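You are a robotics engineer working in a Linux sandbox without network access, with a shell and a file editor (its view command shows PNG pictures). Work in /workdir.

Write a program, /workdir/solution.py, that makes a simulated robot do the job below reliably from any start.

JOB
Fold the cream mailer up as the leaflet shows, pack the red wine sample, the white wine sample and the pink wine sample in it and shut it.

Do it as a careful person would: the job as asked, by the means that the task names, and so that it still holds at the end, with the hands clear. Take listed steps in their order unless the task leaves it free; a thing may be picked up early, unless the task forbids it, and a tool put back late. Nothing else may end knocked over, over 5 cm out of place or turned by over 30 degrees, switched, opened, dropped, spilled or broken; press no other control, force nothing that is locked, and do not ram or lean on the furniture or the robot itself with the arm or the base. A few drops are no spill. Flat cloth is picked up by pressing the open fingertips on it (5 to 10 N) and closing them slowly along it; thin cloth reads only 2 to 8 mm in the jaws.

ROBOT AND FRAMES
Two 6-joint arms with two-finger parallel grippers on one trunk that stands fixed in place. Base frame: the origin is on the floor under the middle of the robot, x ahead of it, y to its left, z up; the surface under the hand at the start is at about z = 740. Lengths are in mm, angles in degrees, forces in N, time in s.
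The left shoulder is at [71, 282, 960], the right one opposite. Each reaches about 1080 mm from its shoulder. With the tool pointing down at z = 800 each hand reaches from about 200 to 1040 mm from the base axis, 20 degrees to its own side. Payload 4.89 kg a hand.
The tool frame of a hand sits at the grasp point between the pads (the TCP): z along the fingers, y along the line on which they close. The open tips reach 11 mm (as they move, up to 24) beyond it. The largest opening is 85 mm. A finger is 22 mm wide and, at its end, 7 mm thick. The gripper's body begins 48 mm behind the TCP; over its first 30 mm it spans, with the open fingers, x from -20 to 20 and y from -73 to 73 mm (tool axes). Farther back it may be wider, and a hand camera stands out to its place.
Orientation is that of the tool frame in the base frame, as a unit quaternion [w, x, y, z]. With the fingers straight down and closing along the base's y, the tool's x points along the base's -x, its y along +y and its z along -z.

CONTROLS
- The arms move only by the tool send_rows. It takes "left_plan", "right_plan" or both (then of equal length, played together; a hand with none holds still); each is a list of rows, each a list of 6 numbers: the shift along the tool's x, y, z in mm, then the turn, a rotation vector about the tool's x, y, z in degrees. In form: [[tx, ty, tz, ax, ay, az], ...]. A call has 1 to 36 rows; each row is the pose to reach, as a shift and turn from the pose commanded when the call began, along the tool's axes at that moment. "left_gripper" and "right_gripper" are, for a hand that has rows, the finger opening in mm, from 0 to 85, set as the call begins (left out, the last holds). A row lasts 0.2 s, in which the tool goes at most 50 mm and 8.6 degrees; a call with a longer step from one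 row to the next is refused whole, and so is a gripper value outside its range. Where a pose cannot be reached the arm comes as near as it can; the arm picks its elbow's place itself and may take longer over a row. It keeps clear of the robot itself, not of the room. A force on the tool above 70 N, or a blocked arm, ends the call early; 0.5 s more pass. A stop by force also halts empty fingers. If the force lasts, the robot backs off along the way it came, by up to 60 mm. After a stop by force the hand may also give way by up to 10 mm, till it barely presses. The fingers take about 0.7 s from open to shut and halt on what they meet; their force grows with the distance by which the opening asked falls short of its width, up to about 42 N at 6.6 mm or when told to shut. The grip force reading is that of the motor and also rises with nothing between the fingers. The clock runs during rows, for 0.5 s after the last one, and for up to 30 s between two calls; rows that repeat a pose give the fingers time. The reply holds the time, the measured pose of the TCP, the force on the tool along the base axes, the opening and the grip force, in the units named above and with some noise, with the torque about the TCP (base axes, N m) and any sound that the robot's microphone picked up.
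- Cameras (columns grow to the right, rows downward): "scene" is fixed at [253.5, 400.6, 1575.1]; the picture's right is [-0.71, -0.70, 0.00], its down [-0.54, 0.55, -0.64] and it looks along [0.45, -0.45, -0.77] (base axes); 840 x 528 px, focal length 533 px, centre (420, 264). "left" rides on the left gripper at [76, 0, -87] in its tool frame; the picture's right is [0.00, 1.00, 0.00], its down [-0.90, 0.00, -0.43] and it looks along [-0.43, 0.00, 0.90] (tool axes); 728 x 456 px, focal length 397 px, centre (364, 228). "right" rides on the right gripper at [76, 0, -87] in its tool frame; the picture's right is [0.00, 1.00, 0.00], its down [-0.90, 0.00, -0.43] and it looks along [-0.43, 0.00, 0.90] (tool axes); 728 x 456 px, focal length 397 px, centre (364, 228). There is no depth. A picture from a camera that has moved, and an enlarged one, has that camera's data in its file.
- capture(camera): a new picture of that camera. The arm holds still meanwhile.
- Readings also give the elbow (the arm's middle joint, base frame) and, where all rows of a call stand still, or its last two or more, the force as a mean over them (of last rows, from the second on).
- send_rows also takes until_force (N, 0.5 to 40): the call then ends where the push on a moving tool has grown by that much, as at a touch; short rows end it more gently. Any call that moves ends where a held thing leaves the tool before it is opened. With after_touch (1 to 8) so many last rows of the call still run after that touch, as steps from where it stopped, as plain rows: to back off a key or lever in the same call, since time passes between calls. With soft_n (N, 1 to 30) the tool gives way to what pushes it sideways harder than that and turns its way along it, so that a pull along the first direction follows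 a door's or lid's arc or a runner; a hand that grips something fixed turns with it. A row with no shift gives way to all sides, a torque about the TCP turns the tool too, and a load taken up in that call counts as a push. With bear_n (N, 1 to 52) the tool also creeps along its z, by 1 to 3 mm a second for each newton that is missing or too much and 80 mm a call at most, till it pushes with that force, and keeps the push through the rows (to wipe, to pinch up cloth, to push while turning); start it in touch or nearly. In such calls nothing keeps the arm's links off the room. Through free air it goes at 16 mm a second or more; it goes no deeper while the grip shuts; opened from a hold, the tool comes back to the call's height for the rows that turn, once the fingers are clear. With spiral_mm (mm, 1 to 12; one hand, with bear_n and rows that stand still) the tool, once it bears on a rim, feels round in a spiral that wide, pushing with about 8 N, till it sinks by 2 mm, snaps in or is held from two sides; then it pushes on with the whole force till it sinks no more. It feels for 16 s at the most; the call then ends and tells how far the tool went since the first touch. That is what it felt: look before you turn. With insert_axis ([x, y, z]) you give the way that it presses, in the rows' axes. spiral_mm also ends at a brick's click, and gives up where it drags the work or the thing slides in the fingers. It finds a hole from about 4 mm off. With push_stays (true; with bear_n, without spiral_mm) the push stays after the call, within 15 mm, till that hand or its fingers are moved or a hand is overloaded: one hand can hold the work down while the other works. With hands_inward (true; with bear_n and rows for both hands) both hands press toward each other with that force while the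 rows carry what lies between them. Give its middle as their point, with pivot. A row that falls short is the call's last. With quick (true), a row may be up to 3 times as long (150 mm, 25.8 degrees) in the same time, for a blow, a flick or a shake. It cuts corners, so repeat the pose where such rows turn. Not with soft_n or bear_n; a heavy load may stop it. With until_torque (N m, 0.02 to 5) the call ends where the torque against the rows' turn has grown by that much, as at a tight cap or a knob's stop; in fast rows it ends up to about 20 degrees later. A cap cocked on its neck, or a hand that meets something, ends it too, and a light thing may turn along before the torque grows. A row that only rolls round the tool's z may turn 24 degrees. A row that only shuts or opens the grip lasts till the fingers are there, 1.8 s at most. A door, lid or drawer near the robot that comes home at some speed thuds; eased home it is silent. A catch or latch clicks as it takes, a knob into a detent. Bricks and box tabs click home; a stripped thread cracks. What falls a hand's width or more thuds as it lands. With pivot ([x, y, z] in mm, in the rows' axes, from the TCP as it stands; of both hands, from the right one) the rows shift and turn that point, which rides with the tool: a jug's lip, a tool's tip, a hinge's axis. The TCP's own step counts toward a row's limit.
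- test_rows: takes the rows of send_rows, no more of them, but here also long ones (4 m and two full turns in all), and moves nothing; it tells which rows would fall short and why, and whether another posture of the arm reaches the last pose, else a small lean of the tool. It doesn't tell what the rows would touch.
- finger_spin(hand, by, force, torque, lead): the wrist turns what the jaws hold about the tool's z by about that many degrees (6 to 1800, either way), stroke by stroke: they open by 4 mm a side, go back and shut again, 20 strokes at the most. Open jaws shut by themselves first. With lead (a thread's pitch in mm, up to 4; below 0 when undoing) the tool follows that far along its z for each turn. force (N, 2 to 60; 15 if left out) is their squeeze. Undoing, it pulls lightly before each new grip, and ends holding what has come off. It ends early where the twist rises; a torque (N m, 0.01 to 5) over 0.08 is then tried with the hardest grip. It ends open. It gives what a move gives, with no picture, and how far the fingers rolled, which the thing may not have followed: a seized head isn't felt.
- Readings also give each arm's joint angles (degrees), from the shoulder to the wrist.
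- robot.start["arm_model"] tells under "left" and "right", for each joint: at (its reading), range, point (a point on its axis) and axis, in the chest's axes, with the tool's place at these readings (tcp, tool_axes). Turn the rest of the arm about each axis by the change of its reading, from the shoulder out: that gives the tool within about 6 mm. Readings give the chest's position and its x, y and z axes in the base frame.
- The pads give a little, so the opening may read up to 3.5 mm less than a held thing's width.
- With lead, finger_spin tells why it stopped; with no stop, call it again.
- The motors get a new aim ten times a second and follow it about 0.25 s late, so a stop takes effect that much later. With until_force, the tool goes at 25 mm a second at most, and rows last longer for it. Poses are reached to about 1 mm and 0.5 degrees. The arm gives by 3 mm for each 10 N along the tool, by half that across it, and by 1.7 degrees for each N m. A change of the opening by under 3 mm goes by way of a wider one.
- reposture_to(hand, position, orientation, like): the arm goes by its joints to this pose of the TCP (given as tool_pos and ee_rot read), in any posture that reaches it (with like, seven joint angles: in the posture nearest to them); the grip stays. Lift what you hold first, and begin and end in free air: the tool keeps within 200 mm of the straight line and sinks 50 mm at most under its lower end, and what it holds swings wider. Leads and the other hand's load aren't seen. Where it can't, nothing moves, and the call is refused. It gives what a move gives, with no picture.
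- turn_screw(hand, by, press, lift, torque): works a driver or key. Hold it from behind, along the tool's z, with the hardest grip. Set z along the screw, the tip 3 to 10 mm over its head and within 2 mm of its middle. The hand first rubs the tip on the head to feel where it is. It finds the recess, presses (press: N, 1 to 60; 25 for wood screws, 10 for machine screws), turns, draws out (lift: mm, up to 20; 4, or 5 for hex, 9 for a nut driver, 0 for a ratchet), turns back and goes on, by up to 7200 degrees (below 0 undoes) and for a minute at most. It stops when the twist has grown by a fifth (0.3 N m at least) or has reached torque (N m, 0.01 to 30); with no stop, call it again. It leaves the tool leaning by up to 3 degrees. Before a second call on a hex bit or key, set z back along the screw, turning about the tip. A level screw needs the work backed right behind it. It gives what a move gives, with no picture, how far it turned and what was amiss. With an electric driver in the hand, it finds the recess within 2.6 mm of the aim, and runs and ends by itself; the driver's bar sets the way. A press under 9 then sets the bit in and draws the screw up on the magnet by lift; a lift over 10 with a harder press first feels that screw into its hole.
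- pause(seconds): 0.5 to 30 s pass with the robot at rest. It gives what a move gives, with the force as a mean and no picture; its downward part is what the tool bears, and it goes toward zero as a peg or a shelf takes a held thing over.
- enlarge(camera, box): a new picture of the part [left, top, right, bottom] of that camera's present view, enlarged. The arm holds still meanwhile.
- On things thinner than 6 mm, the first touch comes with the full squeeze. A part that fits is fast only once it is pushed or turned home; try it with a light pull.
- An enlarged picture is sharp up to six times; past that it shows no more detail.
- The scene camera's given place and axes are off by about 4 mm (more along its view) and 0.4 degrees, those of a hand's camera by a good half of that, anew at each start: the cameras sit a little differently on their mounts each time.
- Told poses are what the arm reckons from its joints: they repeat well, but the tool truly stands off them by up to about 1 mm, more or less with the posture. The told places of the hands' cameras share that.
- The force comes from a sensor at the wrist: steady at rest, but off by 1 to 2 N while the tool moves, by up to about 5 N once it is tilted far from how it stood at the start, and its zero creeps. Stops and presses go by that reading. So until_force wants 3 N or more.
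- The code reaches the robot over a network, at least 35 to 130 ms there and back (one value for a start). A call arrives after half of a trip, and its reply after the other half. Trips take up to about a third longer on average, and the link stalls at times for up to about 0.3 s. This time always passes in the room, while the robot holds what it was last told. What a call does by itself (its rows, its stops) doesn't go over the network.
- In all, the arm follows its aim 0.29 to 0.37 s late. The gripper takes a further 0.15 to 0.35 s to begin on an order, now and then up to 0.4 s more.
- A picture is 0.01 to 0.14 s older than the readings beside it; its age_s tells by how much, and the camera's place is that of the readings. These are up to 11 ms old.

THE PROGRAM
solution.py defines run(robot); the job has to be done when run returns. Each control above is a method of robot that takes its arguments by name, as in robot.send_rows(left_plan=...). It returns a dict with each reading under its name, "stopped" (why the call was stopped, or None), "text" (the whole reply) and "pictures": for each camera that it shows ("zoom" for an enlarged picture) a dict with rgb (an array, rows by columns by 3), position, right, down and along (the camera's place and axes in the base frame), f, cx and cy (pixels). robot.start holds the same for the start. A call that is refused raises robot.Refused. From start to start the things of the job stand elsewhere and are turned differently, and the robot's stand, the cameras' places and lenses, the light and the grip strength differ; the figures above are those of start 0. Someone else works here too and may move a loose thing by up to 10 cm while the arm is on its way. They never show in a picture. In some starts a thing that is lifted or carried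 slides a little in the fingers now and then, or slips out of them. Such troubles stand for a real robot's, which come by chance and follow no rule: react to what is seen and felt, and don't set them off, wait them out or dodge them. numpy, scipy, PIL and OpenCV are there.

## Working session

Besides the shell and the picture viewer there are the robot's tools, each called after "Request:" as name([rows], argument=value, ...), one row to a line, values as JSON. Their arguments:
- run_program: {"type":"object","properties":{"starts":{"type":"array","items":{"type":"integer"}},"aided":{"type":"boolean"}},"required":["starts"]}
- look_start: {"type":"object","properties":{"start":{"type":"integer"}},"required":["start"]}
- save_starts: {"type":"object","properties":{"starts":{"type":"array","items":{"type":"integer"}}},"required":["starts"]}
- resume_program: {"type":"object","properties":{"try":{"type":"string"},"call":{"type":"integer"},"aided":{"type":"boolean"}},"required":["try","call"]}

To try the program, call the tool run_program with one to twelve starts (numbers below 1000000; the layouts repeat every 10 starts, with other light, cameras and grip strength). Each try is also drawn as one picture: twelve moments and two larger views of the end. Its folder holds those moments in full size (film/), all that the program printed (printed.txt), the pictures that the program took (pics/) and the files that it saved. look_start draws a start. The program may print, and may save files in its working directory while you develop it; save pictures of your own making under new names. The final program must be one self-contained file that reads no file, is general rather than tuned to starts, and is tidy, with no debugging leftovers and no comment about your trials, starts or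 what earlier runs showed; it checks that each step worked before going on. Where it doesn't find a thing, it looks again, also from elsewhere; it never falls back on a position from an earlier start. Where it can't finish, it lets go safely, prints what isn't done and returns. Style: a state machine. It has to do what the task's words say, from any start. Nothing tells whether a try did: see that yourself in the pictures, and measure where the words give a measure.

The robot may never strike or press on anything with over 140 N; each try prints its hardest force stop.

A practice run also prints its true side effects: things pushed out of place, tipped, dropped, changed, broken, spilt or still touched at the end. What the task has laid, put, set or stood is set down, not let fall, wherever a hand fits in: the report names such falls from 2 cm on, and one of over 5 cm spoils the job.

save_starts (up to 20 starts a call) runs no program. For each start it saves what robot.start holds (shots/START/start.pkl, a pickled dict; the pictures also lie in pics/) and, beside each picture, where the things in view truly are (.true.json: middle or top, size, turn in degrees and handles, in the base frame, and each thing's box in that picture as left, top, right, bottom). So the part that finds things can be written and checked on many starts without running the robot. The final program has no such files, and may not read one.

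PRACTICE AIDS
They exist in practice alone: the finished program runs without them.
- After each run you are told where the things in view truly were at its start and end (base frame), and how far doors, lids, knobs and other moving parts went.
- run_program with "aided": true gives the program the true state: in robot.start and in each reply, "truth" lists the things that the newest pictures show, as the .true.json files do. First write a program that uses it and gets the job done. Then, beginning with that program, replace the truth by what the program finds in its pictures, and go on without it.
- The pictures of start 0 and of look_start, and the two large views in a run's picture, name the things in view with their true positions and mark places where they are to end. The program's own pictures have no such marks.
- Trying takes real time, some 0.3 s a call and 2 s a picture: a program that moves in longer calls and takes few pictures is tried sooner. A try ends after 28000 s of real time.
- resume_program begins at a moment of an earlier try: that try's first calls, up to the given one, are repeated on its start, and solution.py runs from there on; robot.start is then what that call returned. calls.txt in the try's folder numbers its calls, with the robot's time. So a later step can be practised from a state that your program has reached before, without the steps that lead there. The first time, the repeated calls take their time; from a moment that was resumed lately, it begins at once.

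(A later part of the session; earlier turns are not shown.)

```bash
cd /workdir/dev; cat bench.py st.py
```

```text
# ---------------------------------------------------------------- the work place

def tilted(elevation, heading):
    """A way of pointing: `elevation` below level, `heading` from +v toward -u."""
    return vec(-sind(heading) * cosd(elevation), cosd(heading) * cosd(elevation), -sind(elevation))


class Bench:
    """The arms, and what is known of the table. Places on the mailer are (u, v, height) from the middle of its floor."""

    def __init__(self, robot):
        self.arms = Arms(robot)
        self.mounts = {side: np.eye(4) for side in NAME}
        self.mailer = self.edge = self.room = None
        self.bottles = {}
        self.views = []

    @property
    def box(self):
        return self.mailer.place

    def at(self, side, point, z, x, gap=0, corner=(0, 0)):
        """The tool pose that puts the fingertips at a point of the box; written for the right hand."""
        mirror = vec(side, 1, 1)
        rotation = axes(mirror * z, mirror * x)
        tip = vec(corner[0], side * corner[1], tip_length(gap))
        return self.box @ pose(mirror * point - rotation @ tip, rotation)

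    def touch(self, side, point, way, z, x):
        """The pose in which the shut fingers' leading corner is at `point` when they push along `way`."""
        along = axes(z, x).T @ unit(way)
        return self.at(side, point, z, x, 0, np.clip(3 * along[:2], -1, 1) * (11, 7))

    def squared(self, x):
        return pose((x, self.box[1, 3], TABLE), turn(Z, -90))

    def clear_of(self, side, *where):
        """Like `at`, but as if the mailer lay square and near, however it is turned."""
        return self.squared(min(self.box[0, 3], 770)) @ inv(self.box) @ self.at(side, *where)

    def watching(self, side, shift=0):
        return self.clear_of(side, vec(190 + shift, -30 - shift, 310 + shift), tilted(72, 66), tilted(0, 246))

    def view(self, side):
        a = self.arms
        picture = a.robot.capture(camera=NAME[side])['pictures'][NAME[side]]
        view = View(side, picture, a.measured(side), a.gap(side))
        view.camera = view.told @ self.mounts[side]
        return view

    def overview(self, shift=0):
        """Pictures of the whole table, with the hands turned this way and that."""
        views = []
        for x, y, elevation, roll in ((680, 360, 78, 30), (680, 200, 66, -30), (750, 200, 90, -60)):
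            facing = axes(tilted(elevation, -90), -X)
            self.arms.play({side: [pose((x - shift, -side * (y + shift), TABLE + 360), turn(Z, side * roll) @ facing)]
                            for side in NAME}, {side: 0 for side in NAME}, rest=1)
            views += [self.view(side) for side in NAME]
        return views

    def locate(self, views, expected):
        """The mailer as the views show it: its creases may be as expected, as they were, or between."""
        before = self.mailer.angles
        guesses = [self.mailer.changed(angles={name: share * angle + (1 - share) * before.get(name, 0)
                                               for name, angle in expected.items()}) for share in (1, 0.5, 0)[:1 + 2 * bool(expected)]]
        guesses.append(search(guesses[0], views, 120, 12, range(-30, 31, 5)))
        free = [name for name, angle in guesses[0].angles.items() if angle > 10 and 'ear' not in name and 'top' not in name]
        found = max((fit(guess, views, free) for guess in guesses), key=lambda found: support(found, views))
        for name in expected:
            if name == 'front wall' or 'ear' in name:
                found = scan(found, views, name, range(0, 100 if 'ear' in name else 80, 3))
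        return found

    def observe(self, expected=None, sides=(LEFT, RIGHT)):
        """Takes these hands up to look at the mailer; failing that, from farther off."""
        for shift in (0, 50):
            self.arms.play({side: [self.watching(side, shift)] for side in sides}, {side: 0 for side in sides}, rest=1)
            self.views = [self.view(side) for side in sides]
            found = self.locate(self.views, expected or {})
            if support(found, self.views) >= 20:
                self.mailer = found
                return
        raise Setback('the mailer is not to be seen')

    def confirm(self, *sides):
        """A last look from where the hands are, just before they touch the mailer."""
        require(support(self.mailer, [self.view(side) for side in sides]) > -10, 'the mailer has been moved')

    def angle(self, name, side=None):
        return self.mailer.angles.get(f'{NAME[side]} {name}' if side else name, 0)

    def withdraw(self):
        """Sets down what is carried, lets go of the card and takes both hands up."""
        a = self.arms
        if a.carrying and a.gap(a.carrying) > 30:
            side, a.carrying = a.carrying, None
            a.move(side, [a.shifted(side, (TABLE + 12 - a.aim[side][2, 3]) * Z)], until_force=6)
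            a.move(side, [a.aim[side]], grip=56, rest=3)
        a.carrying = None
        for side in list(a.pressing):
            a.unpress(side)
        for side in NAME:
            if a.aim[side][2, 3] < TABLE + 290:
                if 1.5 < a.gap(side) < 30:
                    a.move(side, [a.aim[side]], grip=34, rest=3)
                back = a.aim[side] @ pose((0, 0, -80))
                a.move(side, [back, pose(max(0, TABLE + 300 - back[2, 3]) * Z) @ back], speed=25)


# ---------------------------------------------------------------- bringing the blank to the table's edge

OVERHANG = 28.0                                     # from the table's edge to the middle of the floor
MIDDLE = vec(0, 50, 0)                              # of the flat blank
TRAILING_EDGES = ((88.5, 258, -1, 0), (205, -55, 0, 1), (-205, 55, 0, -1), (-155, -86, 1, 0), (149, 192, -1, 0), (115, -121, 0, 1))


class Placing(Bench):
    def sliding(self, side, points):
        """How many of these points an upright fingertip can follow at table height, without running into the table's edge."""
        beyond = points[:, 0] - self.edge
        near = np.hypot(points[:, 0] - 60, points[:, 1] + side * 420) < 905
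        climbing = np.r_[abs(beyond[0]) < 20, (np.diff(beyond) > 0) & (beyond[1:] > -20) & (beyond[:-1] < 15)]
        return int(np.cumprod(near & ~climbing).sum())

    def feel_table(self, side, low):
        """Lowers a fingertip to the table; gives the height at which it slides with a light push."""
        a = self.arms
        if low[0, 3] < self.edge:
            a.move(side, [low])
            return -5
        a.move(side, [low], speed=2, until_force=3)
        return a.measured(side)[2, 3] - tip_length(0) - TABLE - 0.5

    def route(self, goal):
        return [blend(self.box, goal, share, MIDDLE) for share in np.linspace(0, 1, 9)]

    def swept(self, goal):
        """Points that the blank's rim may pass on its way, turned first or on the way."""
        turned = pose(apply(self.box, MIDDLE), goal[:3, :3]) @ pose(-MIDDLE)
        legs = [(self.box, goal)] if self.can_pull(goal) else [(self.box, goal), (self.box, turned), (turned, goal)]
        return np.vstack([Thing(MAILER, blend(*leg, share, MIDDLE)).rim() for leg in legs for share in np.linspace(0, 1, 20)])

    def can_pull(self, goal):
        nooks = np.array([[apply(p, (side * 165, 70, 0)) for side in NAME] for p in self.route(goal)])
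        forward = np.einsum('psk,pk->ps', nooks[:-1] - nooks[1:], [p[:3, 1] for p in self.route(goal)[1:]])
        return forward.min() > -0.1 and all(self.sliding(s, nooks[:, i]) == len(nooks) for i, s in enumerate(NAME))

    def pull_blank(self, goal):
        """Pulls the flat blank to the goal with a fingertip in the nook behind each side wall."""
        a = self.arms

        def finger(side, blank, room, height):
            return blank @ pose([side * (162 + room), 71 + room, height + tip_length(0)], axes(-Z, -Y))
        a.play({s: [finger(s, self.box, 7, 60)] for s in NAME}, {LEFT: 0, RIGHT: 0}, rest=1)
        self.confirm(LEFT, RIGHT)
        a.play({s: [finger(s, self.box, 7, 6)] for s in NAME}, speed=25)
        level = {s: self.feel_table(s, finger(s, self.box, 7, -5)) for s in NAME}
        a.play({s: [finger(s, p, 0.7, level[s]) for p in self.route(goal)] for s in NAME}, speed=16, rest=1)
        a.play({s: [finger(s, goal, 6, 3), finger(s, goal, 6, 130)] for s in NAME})
        self.mailer = Thing(MAILER, goal)

    def turn_blank(self, degrees):
        """Pins the blank's middle with one hand and pushes an edge round it with the other."""
        a = self.arms
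        sense = np.sign(degrees)
        spun = [self.box @ pose(MIDDLE) @ pose((0, 0, 0), turn(Z, t)) @ pose(-MIDDLE)
                for t in np.linspace(0, degrees, int(abs(degrees) / 4) + 2)]

        def stroke(side, point, way):
            tips = np.array([apply(p, point - 15 * way) for p in spun])
            aside = np.cumprod(side * (apply(self.box, MIDDLE) - tips)[:, 1] > 100).sum()
            return spun[:min(aside, self.sliding(side, tips))]
        edges = [(vec(sense * u, v, 0), vec(sense * du, dv, 0)) for u, v, du, dv in TRAILING_EDGES]
        side, point, way = max(((s, *e) for s in NAME for e in edges), key=lambda c: len(stroke(*c)))
        poses = stroke(side, point, way)
        require(len(poses) > 1, 'no edge of the blank can be pushed round')
        x = max((X, -X, Y, -Y), key=lambda d: -(poses[len(poses) // 2][:3, :3] @ d)[0])
        half = 11 if abs(x @ way) > 0.5 else 7
        finger = lambda blank, room, height: blank @ pose(point - way * (half + room) + (height + tip_length(0)) * Z, axes(-Z, x))
        slant = vec(0, -side * 0.4, -1)
        pin = lambda height: pose(apply(self.box, MIDDLE) + (height + 4) * Z - tip_length(0) * unit(slant), axes(slant, -X))
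        a.play({side: [finger(self.box, 10, 60)], -side: [pin(60)]}, {LEFT: 0, RIGHT: 0}, rest=1)
        self.confirm(LEFT, RIGHT)
        a.play({side: [finger(self.box, 10, 6)], -side: [pin(7)]}, speed=25)
        a.press(-side, 14)
        level = self.feel_table(side, finger(self.box, 10, -5))
        a.move(side, [finger(p, 0, level) for p in poses], speed=18, rest=1)
        a.unpress(-side)
        a.play({side: [finger(poses[-1], 8, 4), finger(poses[-1], 8, 130)], -side: [pin(15), pin(130)]})
        self.mailer = Thing(MAILER, poses[-1])

    def overhangs(self):
        """Whether a finger can get under the front of both side walls, while the floor's middle is well on the table."""
        corners = apply(self.box, [(-208, 0, 0), (0, 0, 0), (208, 0, 0)])[:, 0] - self.edge
        return corners.max() < 40 and corners[1] > 21 and abs(heading_of(self.box) + 90) < 5

    def shove(self, goal):
        """Pushes the mailer straight to or from the table's edge by the rims of its flat side walls."""
        a = self.arms
        way = 1 if goal[0, 3] > self.box[0, 3] else -1

        def finger(side, blank, room, height):
            return blank @ pose([side * 215, -way * (62 + room), height + tip_length(0)], axes(-Z, side * X))
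        a.play({s: [finger(s, self.box, 8, 130), finger(s, self.box, 8, 6)] for s in NAME}, {LEFT: 0, RIGHT: 0})
        level = {s: self.feel_table(s, finger(s, self.box, 8, -5)) for s in NAME}
        a.play({s: [finger(s, p, 0, level[s]) for p in self.route(goal)] for s in NAME}, speed=10, rest=1)
        a.play({s: [finger(s, goal, 6, 3), finger(s, goal, 6, 130)] for s in NAME})
        self.mailer = Thing(MAILER, goal, self.mailer.angles)


# ---------------------------------------------------------------- folding the box

def swing(angle, radius):
    """Where the outer face of a panel is, `radius` from its crease: (outward, up)."""
    return vec(radius * cosd(angle) + SKIN * sind(angle), SKIN + radius * sind(angle) - SKIN * cosd(angle))


class Folding(Bench):
    def hold_floor(self, side, lengthwise=False):
        if lengthwise:
            gap, hold = 50, lambda h: self.at(side, vec(30, 19, h), -Z, -Y, 50)
        else:
            gap, hold = 32, lambda h: self.at(side, vec(42, 0, h), tilted(72, 90), X, 32, (11, 0))
        self.arms.move(side, [hold(130)], grip=gap, rest=1)
        self.confirm(-side)
        self.arms.move(side, [hold(8)])
        self.arms.press(side, 26)

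    def let_go(self, side):
        a = self.arms
        a.unpress(side)
        a.move(side, [a.shifted(side, 140 * Z)])

    def under_front(self, u, out, up, elevation=35, heading=12, angle=0):
        return self.touch(LEFT, vec(u, -out, up), vec(0, sind(angle), cosd(angle)), tilted(elevation, heading), -Z)

    def loosen_back(self):
        a = self.arms
        hold = lambda h: self.at(RIGHT, vec(15, 84, h), -Z, -Y, 80)
        lift = lambda angle: self.under_front(35, *(swing(angle, 165) - (HALF_WIDTH, 0)), angle=angle)
        a.play({RIGHT: [hold(120), hold(8)],
                LEFT: [self.under_front(80, 145, 60, 55, 20), self.under_front(35, 145, -18)]}, {LEFT: 0, RIGHT: 80})
        a.press(RIGHT, 26)
        a.move(LEFT, [lift(-7)] + [lift(t) for t in range(0, 61, 5)], speed=18)
        a.move(LEFT, [lift(t) for t in range(50, 9, -10)] + [self.under_front(35, 145, 20)])

    def behind_lid(self, angle, radius=130, u=122, elevation=None, heading=None):
        """The right fingertip on the outside of the back wall or lid, when these stand at this angle."""
        out, up = swing(angle, radius)
        roll = min(angle, 90)
        way = tilted(elevation or 25 + max(0, angle - 50) / 3, heading or 90 + max(0, angle - 40) / 3)
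        return self.touch(RIGHT, vec(u, HALF_WIDTH + out, up), vec(0, -sind(angle), cosd(angle)), way,
                          vec(0, -sind(roll), cosd(roll)))

    def back_wall(self):
        a, push = self.arms, self.behind_lid
        hold = lambda v, h: self.at(LEFT, vec(5, v, h), tilted(38, 0), -Z, 70, (11, 0))
        low = lambda t, u=80: push(t, 55, u, 42 + max(0, t - 100) / 4, 105 - max(0, t - 100) / 3)
        aside = self.at(RIGHT, vec(200, 130, 160), tilted(50, 80), -Y)
        a.unpress(RIGHT)
        a.play({RIGHT: [a.shifted(RIGHT, 130 * Z), aside],
                LEFT: [self.under_front(20, 140, 110), hold(-8, 70)]}, {LEFT: 70})
        a.move(LEFT, [hold(-8, 8)], speed=15)
        a.press(LEFT, 30)
        a.move(RIGHT, [push(30, u=200), push(10, u=175), push(10)], grip=0, speed=30)
        a.move(RIGHT, [push(t) for t in range(20, 101, 10)] + [push(100, 130, 80, 42, 110), low(98)], speed=20)
        a.move(RIGHT, [low(t) for t in (106, 114, 122, 130, 136, 140)], speed=12, rest=1)
        a.move(RIGHT, [low(t) for t in (120, 100, 80, 65)] + [low(65, 200), aside], speed=25)
        a.unpress(LEFT)
        a.move(LEFT, [hold(-40, 60), self.under_front(100, 110, 150, 55, 20)])

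    def before_front(self, angle):
        out, up = swing(angle, 51)
        share = max(0, angle - 40) / 100
        return self.under_front(60, HALF_WIDTH + out, up, 35 + 17 * share, 12 + 18 * share, angle)

    def front_wall(self):
        a, push = self.arms, self.before_front
        self.hold_floor(RIGHT, lengthwise=True)
        a.move(LEFT, [self.under_front(120, 145, 90, 55, 20), self.under_front(60, 145, -18)])
        a.move(LEFT, [push(t) for t in [-18, *range(0, 141, 10), 142]], speed=15, rest=1)
        a.move(LEFT, [push(t) for t in (120, 100, 80, 60)] + [self.under_front(140, 100, 110, 55, 50)])
        self.let_go(RIGHT)

    def ears(self, side):
        a = self.arms
        self.hold_floor(-side)
        for end in (-1, 1):
            def push(angle, radius=43, rise=0):
                out, inward = swing(angle, radius) - (0, SKIN)
                lean, height = 68, np.interp(angle, (0, 90), (33, 21))
                v = HALF_WIDTH + height * cosd(lean) - inward * sind(lean)
                up = SKIN + height * sind(lean) + inward * cosd(lean)
                normal = vec(-sind(angle), -end * cosd(angle), 0)
                heading = 90 + end * np.interp(angle, (0, 60, 150), (12, 0, -18))
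                return self.touch(side, vec(100 + out, end * v, up + rise), normal, tilted(35, heading), -Y)
            start = [push(-20, 110, 60), push(-20, 100), push(-20)]
            a.move(side, start, grip=0)
            a.move(side, [push(t) for t in range(0, 161, 10)], speed=10, rest=1)
            a.move(side, [push(t) for t in (130, 100, 70)] + [push(50, 60), self.at(side, vec(200, 0, 90), tilted(35, 90), -Y)])
        self.let_go(-side)

    def outer_wall(self, side):
        a = self.arms

        def push(angle, v=min(-40, self.edge - apply(self.box, (side * 208, 0, 0))[0] - 9)):
            out, up = swing(angle, 105)
            return self.touch(side, vec(HALF_LENGTH + out, v, up), vec(-sind(angle), 0, cosd(angle)), tilted(35, 15), -Z)
        self.hold_floor(-side)
        a.move(side, [self.at(side, vec(215, -85, 70), tilted(55, 20), -Y), push(-9, -75), push(-9)], grip=0)
        a.move(side, [push(t) for t in range(0, 97, 8)], speed=15, rest=1)
        a.move(side, [push(t) for t in (80, 60, 40, 30)] + [push(30, -80), self.at(side, vec(260, -90, 150), tilted(55, 20), -Y)])
        self.let_go(-side)

    def stand_walls(self, side):
        """Bears on the top edges of two ears and draws them together: that stands the front and back walls upright."""
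        a = self.arms
        over = lambda height, gap: self.at(side, vec(np.interp(gap, (18, 78), (98, 105)), 0, height), -Z, X, gap)
        a.move(side, [over(140, 78)], grip=78, rest=1)
        self.confirm(-side)
        a.move(side, [over(76, 78)])
        a.move(side, [over(66, 78)], speed=4)
        for gap, height in ((66, 63), (54, 60), (42, 57), (30, 53), (18, 49.5)):
            a.move(side, [over(height, gap)], grip=gap, rest=1)
        require(a.read(side, 'force')[2] > 4, 'the ears were not felt under the fingers')

    def inner_finger(self, side, u, up, elevation=90, gap=52):
        """The pose in which the inner finger's pad edge is at (u, up)."""
        return self.at(side, vec(u, 0, up), tilted(elevation, 90), -Y, gap, (0, gap / 2))

    def roll_wall(self, side):
        a = self.arms
        finger = lambda *place: self.inner_finger(side, *place)

        def rising(angle):
            out, up = swing(angle, 115) + 7 * vec(sind(angle), -cosd(angle))
            return finger(HALF_LENGTH + out, up, 35)

        def over(angle):
            radius = 46
            return finger(HALF_LENGTH - radius * sind(angle) + 9 * cosd(angle),
                          WALL + SKIN + radius * cosd(angle) + 2 * sind(angle), 35 + 55 * angle / 90)
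        a.move(side, [finger(275, 130, 35), finger(255, 75, 35), rising(31)], grip=52)
        a.move(side, [rising(t) for t in range(36, 91, 9)] + [over(t) for t in range(0, 91, 10)], speed=12)
        a.move(side, [finger(57, 55), finger(57, 28)], speed=6)

    def lock_wall(self, side):
        a = self.arms
        for gap, u, up in ((44, 60, 21), (36, 68, 14), (28, 75, 10), (18, 84, 9), (0, 94.5, 9)):
            a.move(side, [self.inner_finger(side, u, up, 90, max(gap, 10))], grip=gap, rest=2)
        require(6 < a.gap(side) < 13, f'the {NAME[side]} inner wall did not go into its slots')

    def carry_box(self, goal):
        a = self.arms
        move = goal @ inv(self.box)
        a.play({s: [a.shifted(s, 4 * Z), pose(4 * Z) @ move @ a.aim[s], move @ a.aim[s]] for s in NAME}, speed=20, rest=1)
        self.mailer = Thing(MAILER, goal, self.mailer.angles)

    def seat_walls(self):
        a = self.arms
        top = lambda height, gap=0: {s: [self.at(s, vec(98, 0, height), -Z, -Y, gap)] for s in NAME}
        a.play(top(10, 30), {s: 30 for s in NAME}, rest=3)
        a.play(top(85, 30))
        a.play(top(73), {s: 0 for s in NAME}, rest=3)
        a.play(top(63.5), speed=2, rest=2)
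        a.play(top(150))
```

```bash
cd /workdir/dev; cat pk.py job.py dbg.py mkd.sh mk.sh
```

```text
# ---------------------------------------------------------------- the bottles

BERTHS = (-62, 62, 0)                               # where the bottles lie across the box
BODY = -9.0                                         # middle of a bottle's body, from the middle of its length
UPRIGHT_GRASPS = ((12, 0), (16, 0), (21, 0))        # (lean, skew); these fit into the box
FAR_GRASPS = [(lean, skew) for lean in (15, 25, 35, 45) for skew in (0, 15, -15, 30, -30)]


def grasp(bottle, end, lean, skew=0, height=0):
    """The tool pose on a lying bottle; the camera is toward this end, and the hand leans that way."""
    z = vec(0, -end * sind(lean), -cosd(lean))
    return bottle @ pose((0, BODY, 0), turn(Z, skew)) @ pose((height + 3 + 11 * sind(lean)) * Z - tip_length(46) * z, axes(z, end * Y))


class Packing(Bench):
    def hand_for(self, wine):
        return LEFT if self.bottles[wine].place[1, 3] > self.box[1, 3] else RIGHT

    def choose_grasp(self, side, bottle, grasps):
        """The first of these grasps that the hand reaches with its camera toward the robot, or None."""
        homeward = unit(vec(60, -side * 420, TABLE) - bottle[:3, 3]) @ bottle[:3, 1]
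        ends = [end for end in sorted((1, -1), key=lambda end: -end * homeward) if end * homeward > -0.3]
        for lean, skew in grasps:
            for end in ends:
                if self.arms.reaches(side, [grasp(bottle, end, lean, skew, height) for height in (100, -5)]):
                    return end, lean, skew

    def pick(self, side, wine, grasps):
        """Takes the bottle up, after a look from above and another from close by; gives the grasp."""
        a = self.arms
        for _ in range(3):
            bottle = self.bottles[wine].place
            hold = self.choose_grasp(side, bottle, grasps)
            require(hold, f'the {wine} wine is out of reach')
            over = lambda height: grasp(bottle, *hold, height)
            if a.aim[side][2, 3] > TABLE + 200:
                a.move(side, [self.beside(side, 300)])
            for height in (100, 28):
                a.move(side, [over(height)], grip=85 if hold[2] else 66, rest=1)
                seen = find_bottles([self.view(side)], self.edge).get(wine)
                if not seen:
                    del self.bottles[wine]
                    raise Setback(f'the {wine} wine is not where it was')
                self.bottles[wine] = seen
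                shift, turned = apart(seen.place, bottle)
                if shift > 15 or turned > 10:
                    a.move(side, [over(100)])
                    break
                bottle = seen.place
            else:
                a.move(side, [over(22)])
                require(not a.move(side, [over(0)], until_force=8), f'the fingers met something beside the {wine} wine')
                a.move(side, [over(0)], grip=0)
                require(41 < a.gap(side) < 50, f'the {wine} wine is not in the fingers')
                a.carrying = side
                del self.bottles[wine]
                a.move(side, [over(22)], speed=12)
                return hold[:2]
        raise Setback(f'the {wine} wine keeps moving')

    def release(self, side, low):
        a = self.arms
        a.move(side, [low], speed=4, rest=1)
        a.carrying = None
        a.move(side, [low], grip=52, rest=3)

    def beside(self, side, height):
        return self.clear_of(side, vec(300, 0, height), tilted(78, 0), -Y)

    def off_lane(self, points, lane):
        """How far these points lie outside the lane, where card and hands come low while the box is folded."""
        u, v = lane - points[..., 1], points[..., 0] - self.edge - OVERHANG
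        return abs(u) - np.where(u > 0, np.interp(v, (260, 400), (343, 200)), np.interp(v, (60, 100, 190, 300), (330, 305, 305, 200)))

    def free_spot(self, wine, lane, taken):
        """The nearest place on the bottle's side of the lane where it lies free and is easy to reach, or None."""
        points, clear = self.room
        middle = self.bottles[wine].place[:3, 3]
        side = LEFT if middle[1] > lane else RIGHT
        spots = points[clear & (self.off_lane(points - 48 * X, lane) > 35) & (side * (lane - points[..., 1]) > 0)
                       & (np.hypot(points[..., 0] - 60, points[..., 1] + side * 420) < 870) & (points[..., 0] > self.edge + 80)]
        for obstacle, room in [(taken, 70)] + [(bottle.rim(), 85) for other, bottle in self.bottles.items() if other != wine]:
            spots = spots[KDTree(obstacle[:, :2]).query(spots[:, :2])[0] > room]
        return min(spots, key=lambda spot: np.linalg.norm(spot - middle), default=None)

    def move_aside(self, wine, lane, taken):
        """Carries a bottle low over the table to a free place beside the lane."""
        a, side = self.arms, LEFT if self.bottles[wine].place[1, 3] > lane else RIGHT
        spot = self.free_spot(wine, lane, taken)
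        require(spot is not None, f'there is no free place for the {wine} wine')
        end, lean = self.pick(side, wine, FAR_GRASPS)
        lying = pose(spot, turn(Z, 90 * end))
        a.move(side, [grasp(lying, end, lean, 0, 22), grasp(lying, end, lean, 0, 10)], speed=30)
        self.release(side, grasp(lying, end, lean, 0, -0.5))
        self.bottles[wine] = Thing(BOTTLE, lying)
        a.move(side, [a.shifted(side, 120 * Z), self.beside(side, 300)])

    def slid(self, side, bottle):
        """How far the carried bottle is from where it should be, along its length."""
        views = [self.view(side)]
        seen = fit(search(Thing(BOTTLE, bottle), views, 20, 4, [0]), views)
        return (inv(bottle) @ seen.place)[1, 3] if support(seen, views) >= 10 else 0

    def lay(self, side, end, lean, berth):
        """Takes the carried bottle round the lid and over a side wall, and lays it as near its berth as the hand fits."""
        a = self.arms
        u = np.clip(berth, -30, 30)
        lying = lambda u, height: self.box @ pose((u, 4, 3 + height), turn(Z, 90 + 90 * end))
        there = apply(inv(self.box), a.aim[side][:3, 3])
        wide = pose(self.box[:3, 0] * side * max(0, 260 - side * there[0])) @ a.aim[side]
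        a.move(side, [wide, grasp(lying(side * 240, 22), end, lean)], speed=35, rest=1)
        slid = self.slid(side, lying(side * 240, 22))
        self.confirm(-side)
        over = lambda u, height: grasp(lying(u, height) @ pose((0, -slid, 0)), end, lean)
        a.move(side, [over(side * 185, 82), over(u, 82), over(u, 12)], speed=35)
        self.release(side, over(u, -0.5))
        a.move(side, [over(u, 26)], speed=12)
        if u != berth:
            self.nudge(side, u - np.sign(berth) * 40, -2, berth)
        self.leave_box(side)

    def nudge(self, side, u, v, berth):
        """Lowers the shut fingers into the box at (u, v) and pushes a bottle from there into its berth."""
        way = np.sign(berth - u)
        finger = lambda u, height: self.at(side, vec(side * u, v, height), tilted(78, 0), -Y)
        self.arms.move(side, [finger(u, 30)] * 3, grip=0, speed=25)
        require(not self.arms.move(side, [finger(u, 8)], until_force=8), 'the fingers came down on a bottle')
        self.arms.move(side, [finger(berth - way * 34, 8), finger(berth - way * 40, 8)], speed=10)

    def leave_box(self, side):
        self.arms.move(side, [self.at(side, vec(u, -5, height), tilted(78, 0), -Y) for u, height in ((0, 100), (150, 200))])

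    def contents(self):
        """The wine-coloured cells in the box in the last views, as (u, v)."""
        chart = Chart(self.views, 18)
        cells = apply(inv(self.box), chart.points[chart.layer('wine') > 0.5])[:, :2]
        return cells[(abs(cells) < (92, 55)).all(1)]


# ---------------------------------------------------------------- the lid

HINGE = vec(65.0, 66.3)                             # the lid's crease (v, height): the back wall leans out a little
UPRIGHT = 97                                        # how far the lid stands open while its crease is straight
LID = 113.3


def on_lid(opening, along, inward, u=0.0):
    """A point that rides with the lid, when that stands open by this angle."""
    return vec(u, HINGE[0] - along * cosd(opening) - inward * sind(opening),
               HINGE[1] + along * sind(opening) - inward * cosd(opening))


def on_flap(opening, fold, along, outward, u=0.0):
    return on_lid(opening, LID + along * cosd(fold) + outward * sind(fold), along * sind(fold) - outward * cosd(fold), u)


class Shutting(Bench):
    def on_flap_edge(self, side, along, gap=3, opening=UPRIGHT, fold=0):
        """The fingers astride the tuck flap, their tips this far from its crease."""
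        z = (on_flap(opening, fold, 0, 0) - on_flap(opening, fold, 1, 0)) * cosd(30) - X * sind(30)
        return self.at(side, on_flap(opening, fold, along, 0, 10 + along / 2), z, X, gap)

    def hold_lid(self, side):
        a = self.arms
        clear = self.on_flap_edge(side, 85, 45)
        a.move(side, [pose(self.box[:3, 0] * side * 100 + 30 * Z) @ clear, clear], grip=45)
        self.confirm(-side)
        a.move(side, [self.on_flap_edge(side, 20)])
        a.move(side, [a.aim[side]], grip=0)
        require(1 < a.gap(side) < 6, 'the tuck flap is not in the fingers')

    def leave_lid(self, side):
        a = self.arms
        clear = self.on_flap_edge(side, 85, 45)
        a.move(side, [a.aim[side]], grip=45, rest=2)
        a.move(side, [clear, pose(self.box[:3, 0] * side * 100 + 30 * Z) @ clear])

    def wing(self, side):
        """Bends a wing so far that it springs back square to the lid, which the other hand holds."""
        a = self.arms

        def push(angle, radius=43, along=68):
            out, inward = swing(angle, radius) - (0, SKIN)
            heading = 90 + np.interp(angle, (0, 60, 150), (12, 0, -18))
            return self.touch(side, on_lid(UPRIGHT, along, inward, 92 + out), vec(-sind(angle), -cosd(angle), 0), tilted(35, heading), -Y)
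        self.hold_lid(-side)
        a.move(side, [push(-20, 150, 120), push(-20, 100), push(-20)], grip=0)
        a.move(side, [push(t) for t in [*range(0, 161, 10), 168]], speed=12, rest=1)
        a.move(side, [push(t) for t in (150, 125, 100, 75)] + [push(70, 90), self.at(side, vec(250, -20, 200), tilted(50, 90), -Y)], speed=25)
        self.leave_lid(-side)

    def backstop(self, room=1.0, u=25, height=48):
        """The right fingertips behind the back wall."""
        return self.touch(RIGHT, vec(u, 65.5 + room, height), -Y, tilted(30, 115), -Y)

    def crease_flap(self):
        """Bends the tuck flap forward, while the other hand keeps the box from sliding back."""
        a = self.arms
        hold = lambda fold, give, along=20, gap=3: self.on_flap_edge(LEFT, along, gap, UPRIGHT - give, fold)
        self.hold_lid(LEFT)
        a.move(RIGHT, [self.backstop(25, 190, 90), self.backstop(14)], grip=0)
        a.move(RIGHT, [self.backstop()], speed=6)
        a.move(LEFT, [hold(t, min(t, 7)) for t in range(5, 96, 5)], speed=20, rest=1)
        a.move(LEFT, [hold(t, (t - 48) / 6.5) for t in (85, 72, 60, 50)], speed=20)
        a.move(LEFT, [a.aim[LEFT]], grip=35, rest=2)
        a.move(LEFT, [hold(50, 0, 95, 35)])

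    def before_flap(self, opening, fold, along, room=0):
        """The left fingertips on the outside of the flap."""
        normal = on_flap(opening, fold, 0, 0) - on_flap(opening, fold, 0, 1)
        z = tilted(min(opening + 15, 85), 0) * cosd(20) - X * sind(20)
        return self.touch(LEFT, on_flap(opening, fold, along, SKIN + room, -22), normal, z, X)

    def on_top(self, opening, room=0):
        return self.touch(RIGHT, on_lid(opening, 75, -SKIN - room, 20), -Z, tilted(55, 100), -Y)

    def tuck_flap_in(self):
        """Leads the lid down by its flap till that is behind the front wall; the right hand then holds the lid there."""
        a, flap = self.arms, self.before_flap
        a.move(LEFT, [flap(UPRIGHT, 48, 48, 70), flap(UPRIGHT, 48, 48, 14)], grip=0)
        a.move(LEFT, [flap(*p) for p in ((96, 50, 48), (93, 60, 47), (90, 70, 45), (86, 80, 42), (83, 90, 39), (80, 102, 37))], speed=12, rest=1)
        a.move(LEFT, [flap(t, 102, 37) for t in (75, 70, 65, 60, 54, 48, 42, 36, 32, 28, 25)], speed=8, rest=1)
        a.move(RIGHT, [self.backstop(15, 40, 120), self.on_top(24, 25)], speed=25)
        a.move(RIGHT, [self.on_top(20)], speed=6)
        a.move(LEFT, [flap(25, 102, 30, 35), flap(25, 102, 0, 110)], speed=15)

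    def press_lid(self):
        a = self.arms
        a.move(RIGHT, [self.on_top(t) for t in (15, 10, 5, 2, -1)], speed=5, rest=2)
        a.move(RIGHT, [a.shifted(RIGHT, 100 * Z)], speed=20)


# ---------------------------------------------------------------- the state machine

def sided(side, angles):
    return {f'{NAME[side]} {name}': angle for name, angle in angles.items()}


ROLLED = {'outer wall': 90, 'wall top': 80, 'inner wall': 99, 'front ear': 90, 'back ear': 90}


class Job(Placing, Folding, Packing, Shutting):
    """Each state does one step, checks it and names the next state. After a setback the same state is tried again."""

    def __init__(self, robot):
        super().__init__(robot)
        self.setbacks = Counter()
        self.lane = None
        self.packed = 0

    def survey(self):
        views = self.overview(25 * self.setbacks['survey'])
        blank = search(Thing(MAILER, pose((800, 0, TABLE))), views[:2], 300, 20, range(0, 360, 6))
        blank = fit(search(blank, views, 24, 8, range(-6, 7, 3)), views, mounts=self.mounts)
        require(support(blank, views) > 100 and min(support(blank, [view]) for view in views) > -5, 'the flat mailer is not to be seen')
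        self.mailer, self.edge = blank, table_edge(views, 0)
        chart = Chart(views)
        self.room = chart.points, chart.share('green', 64) > 0.97
        self.bottles.update(find_bottles(views, self.edge))
        require(len(self.bottles) == 3, 'not all three wine samples are to be seen')
        return 'make_room'

    def goal(self, inward=OVERHANG):
        return pose((self.edge + inward, self.lane, TABLE), turn(Z, -90))

    def make_room(self):
        """Chooses the lane in which the box is folded, and takes out of the way what lies there."""
        def in_lane(lane):
            return [wine for wine, bottle in self.bottles.items() if self.off_lane(bottle.rim(), lane).min() < 0]

        def cost(lane):
            return sum(1 if self.free_spot(wine, lane, self.mailer.rim()) is not None else 9 for wine in in_lane(lane))
        if self.setbacks['make_room']:
            self.bottles.update(find_bottles(self.overview(), self.edge))
        if self.lane is None:
            self.lane = min(range(-60, 61, 10), key=lambda lane: (cost(lane), abs(lane - self.box[1, 3] / 4)))
        swept = self.swept(self.goal())
        for wine, bottle in list(self.bottles.items()):
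            if wine in in_lane(self.lane) or KDTree(swept[:, :2]).query(bottle.rim()[:, :2])[0].min() < 12:
                self.move_aside(wine, self.lane, swept)
        return 'place_blank'

    def place_blank(self):
        goal = self.goal()
        for _ in range(9):
            self.observe()
            shift, turned = apart(self.box, goal)
            if shift < 20 and turned < 1.5 and self.overhangs():
                return 'raise_back_wall'
            if self.can_pull(goal):
                self.pull_blank(goal)
            elif turned > 12:
                self.turn_blank((-90 - heading_of(self.box) + 180) % 360 - 180)
            else:
                self.shove(self.squared(max(self.box[0, 3] + 8, goal[0, 3] + 15)))
        raise Setback("the blank does not come to the table's edge")

    def keep_overhang(self):
        if not self.overhangs():
            self.shove(self.squared(self.edge + OVERHANG))
            self.observe()
            require(self.overhangs(), "the mailer does not come back to the table's edge")

    def raise_back_wall(self):
        if self.angle('back wall') < 50:
            self.keep_overhang()
            if self.angle('back wall') < 15:
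                self.loosen_back()
            self.back_wall()
            self.observe({'back wall': 65, 'lid': 0})
        require(self.angle('back wall') > 50, 'the back wall does not stand')
        return 'raise_front_wall'

    def raise_front_wall(self):
        if self.angle('front wall') < 50:
            self.keep_overhang()
            self.front_wall()
            self.observe({'front wall': 69})
        require(self.angle('front wall') > 50, 'the front wall does not stand')
        return 'fold_ears'

    def fold_ears(self):
        for side in NAME:
            folded = lambda: min(self.angle('front ear', side), self.angle('back ear', side)) > 60
            if not folded():
                self.keep_overhang()
                self.ears(side)
                self.observe(sided(side, {'front ear': 82, 'back ear': 82}))
            require(folded(), f'a {NAME[side]} ear is not folded in')
        self.keep_overhang()
        return 'raise_outer_walls'

    def raise_outer_walls(self):
        for side in (RIGHT, LEFT):
            if self.angle('outer wall', side) < 35:
                self.outer_wall(side)
                self.observe(sided(side, {'outer wall': 45, 'inner wall': 1}))
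            require(self.angle('outer wall', side) > 35, f'the {NAME[side]} outer wall does not stand')
        return 'roll_inner_walls'

    def roll_inner_walls(self):
        a = self.arms
        self.stand_walls(RIGHT)
        self.roll_wall(LEFT)
        self.lock_wall(LEFT)
        a.move(RIGHT, [a.shifted(RIGHT, 80 * Z), self.at(RIGHT, vec(190, -10, 190), -Z, X - Y)])
        self.mailer = self.mailer.changed(angles={**sided(LEFT, ROLLED), 'front wall': 83, 'back wall': 83})
        self.observe(sides=[RIGHT])
        self.roll_wall(RIGHT)
        self.lock_wall(RIGHT)
        self.mailer = self.mailer.changed(angles=sided(RIGHT, ROLLED))
        self.carry_box(self.goal(85))
        self.seat_walls()
        self.observe({'left wing': 0, 'right wing': 0, 'tuck flap': 0})
        require(min(self.angle('outer wall', side) for side in NAME) > 84, 'a side wall has come undone')
        return 'pack'

    def pack(self):
        """One bottle at a time; each is first seen in its berth."""
        if self.packed == len(BERTHS):
            return 'fold_wings'
        berth, cells = BERTHS[self.packed], self.contents()
        for filled in BERTHS[:self.packed]:
            cells = cells[cells[:, 0] * np.sign(filled) < abs(filled) - 32]
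        print('cells', len(cells), cells.mean(0) if len(cells) else '')
        if len(cells) > 40:
            (u, v), way = cells.mean(0), np.sign(berth - cells[:, 0].mean())
            if abs(u - berth) < 9 or not berth:
                self.packed += 1
                return 'pack'
            self.setbacks['nudge'] += 1
            require(self.setbacks['nudge'] < 6, 'a bottle does not go into its berth')
            start = way * (np.percentile(way * cells[:, 0], 3) - 18)
            side = RIGHT if start > 0 else LEFT
            self.arms.move(side, [self.at(side, vec(*place), tilted(78, 0), -Y) for place in ((150, -5, 200), (side * start, v, 100))])
            self.nudge(side, start, v, berth)
            self.leave_box(side)
        else:
            self.fetch(berth)
        self.observe()
        return 'pack'

    def fetch(self, berth):
        if not self.bottles:
            self.bottles = find_bottles(self.overview(20 * (self.setbacks['pack'] % 3)), self.edge)
            require(self.bottles, 'a wine sample is not to be seen')
            return
        wine = next(iter(self.bottles))
        side, bottle = self.hand_for(wine), self.bottles[wine].place
        if self.choose_grasp(side, bottle, UPRIGHT_GRASPS):
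            self.lay(side, *self.pick(side, wine, UPRIGHT_GRASPS), berth)
        else:
            self.move_aside(wine, self.box[1, 3], self.mailer.rim())

    def fold_wings(self):
        for side in NAME:
            if self.angle('wing', side) < 75:
                self.wing(side)
                self.observe(sided(side, {'wing': 87}))
            require(self.angle('wing', side) > 75, f'the {NAME[side]} wing is not folded in')
        return 'shut_lid'

    def shut_lid(self):
        self.crease_flap()
        self.tuck_flap_in()
        self.press_lid()
        self.observe({'lid': 96, 'tuck flap': 82})
        require(self.angle('back wall') + self.angle('lid') > 174, 'the lid does not stay shut')
        return None

    def run(self, state='survey'):
        recover = False
        while state:
            try:
                if recover:
                    self.withdraw()
                    if state not in ('survey', 'make_room'):
                        self.observe()
                state, recover = getattr(self, state)(), False
            except (Setback, self.arms.robot.Refused) as setback:
                print(f'{state}: {setback}')
                self.setbacks[state] += 1
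                recover = True
                if self.setbacks[state] > (7 if state == 'pack' else 3):
                    return self.give_up(state)
        print('The mailer is folded, packed and shut.')

    def give_up(self, state):
        print(f"Not done: {state.replace('_', ' ')}, and the steps after it.")
        try:
            self.withdraw()
        except (Setback, self.arms.robot.Refused) as setback:
            print(f'The hands are not clear: {setback}')


def run(robot):
    Job(robot).run()


# ================================================================ DEBUG WRAPPER
import time, pickle, base64, zlib, traceback
np.set_printoptions(precision=1, suppress=True, linewidth=250)
RESUME = None
STOP_AT = None
MAX_SETBACKS = 3
def short(n):
    if n in ('cream mailer', 'floor'): return 'base'
    n = n.replace('cream mailer ', '').replace('lid wing', 'wing')
    return 'lid' if n == 'lid' else n.split()[0] if n.endswith('sample') else ''.join(w[0] for w in n.split())
class Spy:
    def __init__(s, robot):
        s.r, s.n, s.start, s.Refused = robot, 0, robot.start, robot.Refused
        s.truth, s.job, s.t0, s.t = {}, None, time.time(), 0
        s.out = open('trace.txt', 'w'); s.take(robot.start)
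    def take(s, r):
        s.truth.update({short(t['name']): t for t in r.get('truth') or []})
        s.t = r.get('time_s', s.t)
    def say(s, *a):
        print(f'#{s.n} t={s.t:.0f}', *a); print(f'#{s.n}', *a, file=s.out, flush=True)
    def __getattr__(s, name):
        f = getattr(s.r, name)
        def call(**k):
            s.n += 1
            r = f(**k); s.take(r)
            if name == 'send_rows':
                Bi = inv(s.job.box) if s.job.mailer else np.eye(4)
                who = [fr.name for fr in traceback.extract_stack() if fr.name not in ('call', 'send', 'play', 'move')][-1]
                o = f"#{s.n} t={s.t:.0f} {who}"
                for h in NAME.values():
                    w, x, y, z = r[h + '_ee_rot']; g = r[h + '_finger_gap']
                    P = pose(r[h + '_tool_pos'], Rotation.from_quat([x, y, z, w]).as_matrix())
                    o += f" | {h[0]}{'*' if h + '_plan' in k else ''}{apply(Bi @ P, [0, 0, tip_length(min(g, 85))])} F{Bi[:3, :3] @ r[h + '_force']} g{g}"
                extra = [l[:150] for l in r['text'].split('\n') if not l.startswith(('time_s', 'left_', 'right_', 'chest', 'left joints allow', 'right joints allow'))]
                print(o, extra or '', file=s.out, flush=True)
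            return r
        return call
class Quit(BaseException): pass
class Dbg(Job):
    def __init__(s, robot):
        s.spy = Spy(robot); super().__init__(s.spy); s.spy.job = s; s.log = []; s.states = {}; s.shots = []; s.count = 0
    def view(s, side):
        v = super().view(side); v.n = s.spy.n
        s.shots.append(dict(n=v.n, side=side, tool=s.arms.measured(side), gap=s.arms.gap(side), mount=s.mounts[side], truth=dict(s.spy.truth),
                            who=traceback.extract_stack()[-2].name, mailer=s.mailer and (s.mailer.place, s.mailer.angles)))
        return v
    def versus(s, tag):
        T = s.spy.truth; b = T.get('base')
        o = f"{tag} box {s.box[:2, 3]} {heading_of(s.box):.1f}"
        if b: o += f" err {s.box[:2, 3] - b['centre'][:2]} {(heading_of(s.box) - b['yaw'] + 180) % 360 - 180:.1f}"
        A = {short(n): a for n, a in s.mailer.angles.items()}
        for n in sorted(set(A) | {n for n, t in T.items() if abs(t.get('now', 0)) > 3}):
            o += f" {n}={A.get(n, 0):.0f}" + (f"/{T[n]['now']:.0f}" if n in T else '')
        s.spy.say(o)
    def bottles_versus(s):
        for n, b in s.bottles.items():
            t = s.spy.truth.get(n)
            s.spy.say(' ', n, b.place[:2, 3], round(heading_of(b.place)), t and ('err', b.place[:2, 3] - t['centre'][:2], round((heading_of(b.place) - t['yaw'] + 180) % 360 - 180)))
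    def locate(s, views, expected):
        t0 = time.time(); found = super().locate(views, expected)
        s.log.append(dict(views=[v.n for v in views], expected=expected, before=(s.mailer.place, s.mailer.angles), found=(found.place, found.angles), truth=dict(s.spy.truth)))
        s.note = f's{support(found, views)} {time.time() - t0:.1f}s'
        return found
    def observe(s, *a, **k):
        super().observe(*a, **k); s.versus('observe ' + s.note); s.save()
    def save(s):
        pickle.dump(dict(log=s.log, shots=s.shots, states=s.states, edge=s.edge), open('log.pkl', 'wb'))
    def snapshot(s, name):
        thing = lambda t: t and (t.place, t.angles)
        keep = {k: v for k, v in s.__dict__.items() if k not in ('arms', 'spy', 'log', 'states', 'shots', 'views', 'mailer', 'bottles', 'room', 'note')}
        s.states[s.spy.n] = dict(state=name, keep=keep, mailer=thing(s.mailer), bottles={n: thing(b) for n, b in s.bottles.items()},
                                 room=s.room and np.packbits(s.room[1]), aim=dict(s.arms.aim), truth=dict(s.spy.truth))
        s.states[s.spy.n] = pickle.loads(pickle.dumps(s.states[s.spy.n])); s.save()
    def restore(s, n, blob):
        d = pickle.loads(zlib.decompress(base64.b64decode(blob))); s.__dict__.update(d['keep']); s.spy.n = n; s.spy.truth = {**d['truth'], **s.spy.truth}
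        s.mailer = d['mailer'] and Thing(MAILER, *d['mailer']); s.bottles = {n: Thing(BOTTLE, *b) for n, b in d['bottles'].items()}
        P = Chart([]).points; s.room = P, np.unpackbits(d['room'])[:P[..., 0].size].reshape(P.shape[:2]).astype(bool)
        s.arms.aim = d['aim']; s.count = 0; s.views = [s.view(h) for h in NAME]
        return d['state']
def logged(name):
    plain = getattr(Job, name)
    def state(s):
        if name == STOP_AT: raise Quit
        s.spy.say(f'== {name} ({time.time() - s.spy.t0:.0f} s real)'); s.snapshot(name)
        try:
            out = plain(s)
        except (Setback, s.spy.Refused) as e:
            s.spy.say('!! SETBACK', e, [f.name for f in traceback.extract_tb(e.__traceback__)][2:-1]); s.count += 1
            if not getattr(s.spy.r, 'mock', 0): s.spy.capture(camera='scene')
            s.save()
            if s.count > MAX_SETBACKS: raise Quit
            raise
        if name in ('survey', 'make_room'): s.versus(f'{name} edge {s.edge} lane {s.lane}'); s.bottles_versus()
        if name == 'pack': s.spy.say('  truth', [(n, apply(inv(s.box), t['centre']), round(t['yaw'] - heading_of(s.box))) for n, t in s.spy.truth.items() if n in ('red', 'white', 'pink') and n not in s.bottles])
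        return out
    setattr(Dbg, name, state)
for _n in 'survey make_room place_blank raise_back_wall raise_front_wall fold_ears raise_outer_walls roll_inner_walls pack fold_wings shut_lid crease_tuck_flap lock_left_wall lock_right_wall seat_tabs'.split():
    if hasattr(Job, _n): logged(_n)
def run(robot):
    job = Dbg(robot)
    try:
        job.run(job.restore(*RESUME)) if RESUME else job.run()
    except Quit:
        pass
    finally:
        job.save()
#!/bin/bash
# mkd.sh [python lines appended]
cd /workdir/dev; cat core.py eyes.py bench.py st.py pk.py job.py dbg.py > ../solution.py
for l in "$@"; do echo "$l" >> ../solution.py; done; python3 -m py_compile ../solution.py
#!/bin/bash
cd /workdir/dev; cat "$@" > ../solution.py; python3 -m py_compile ../solution.py
```

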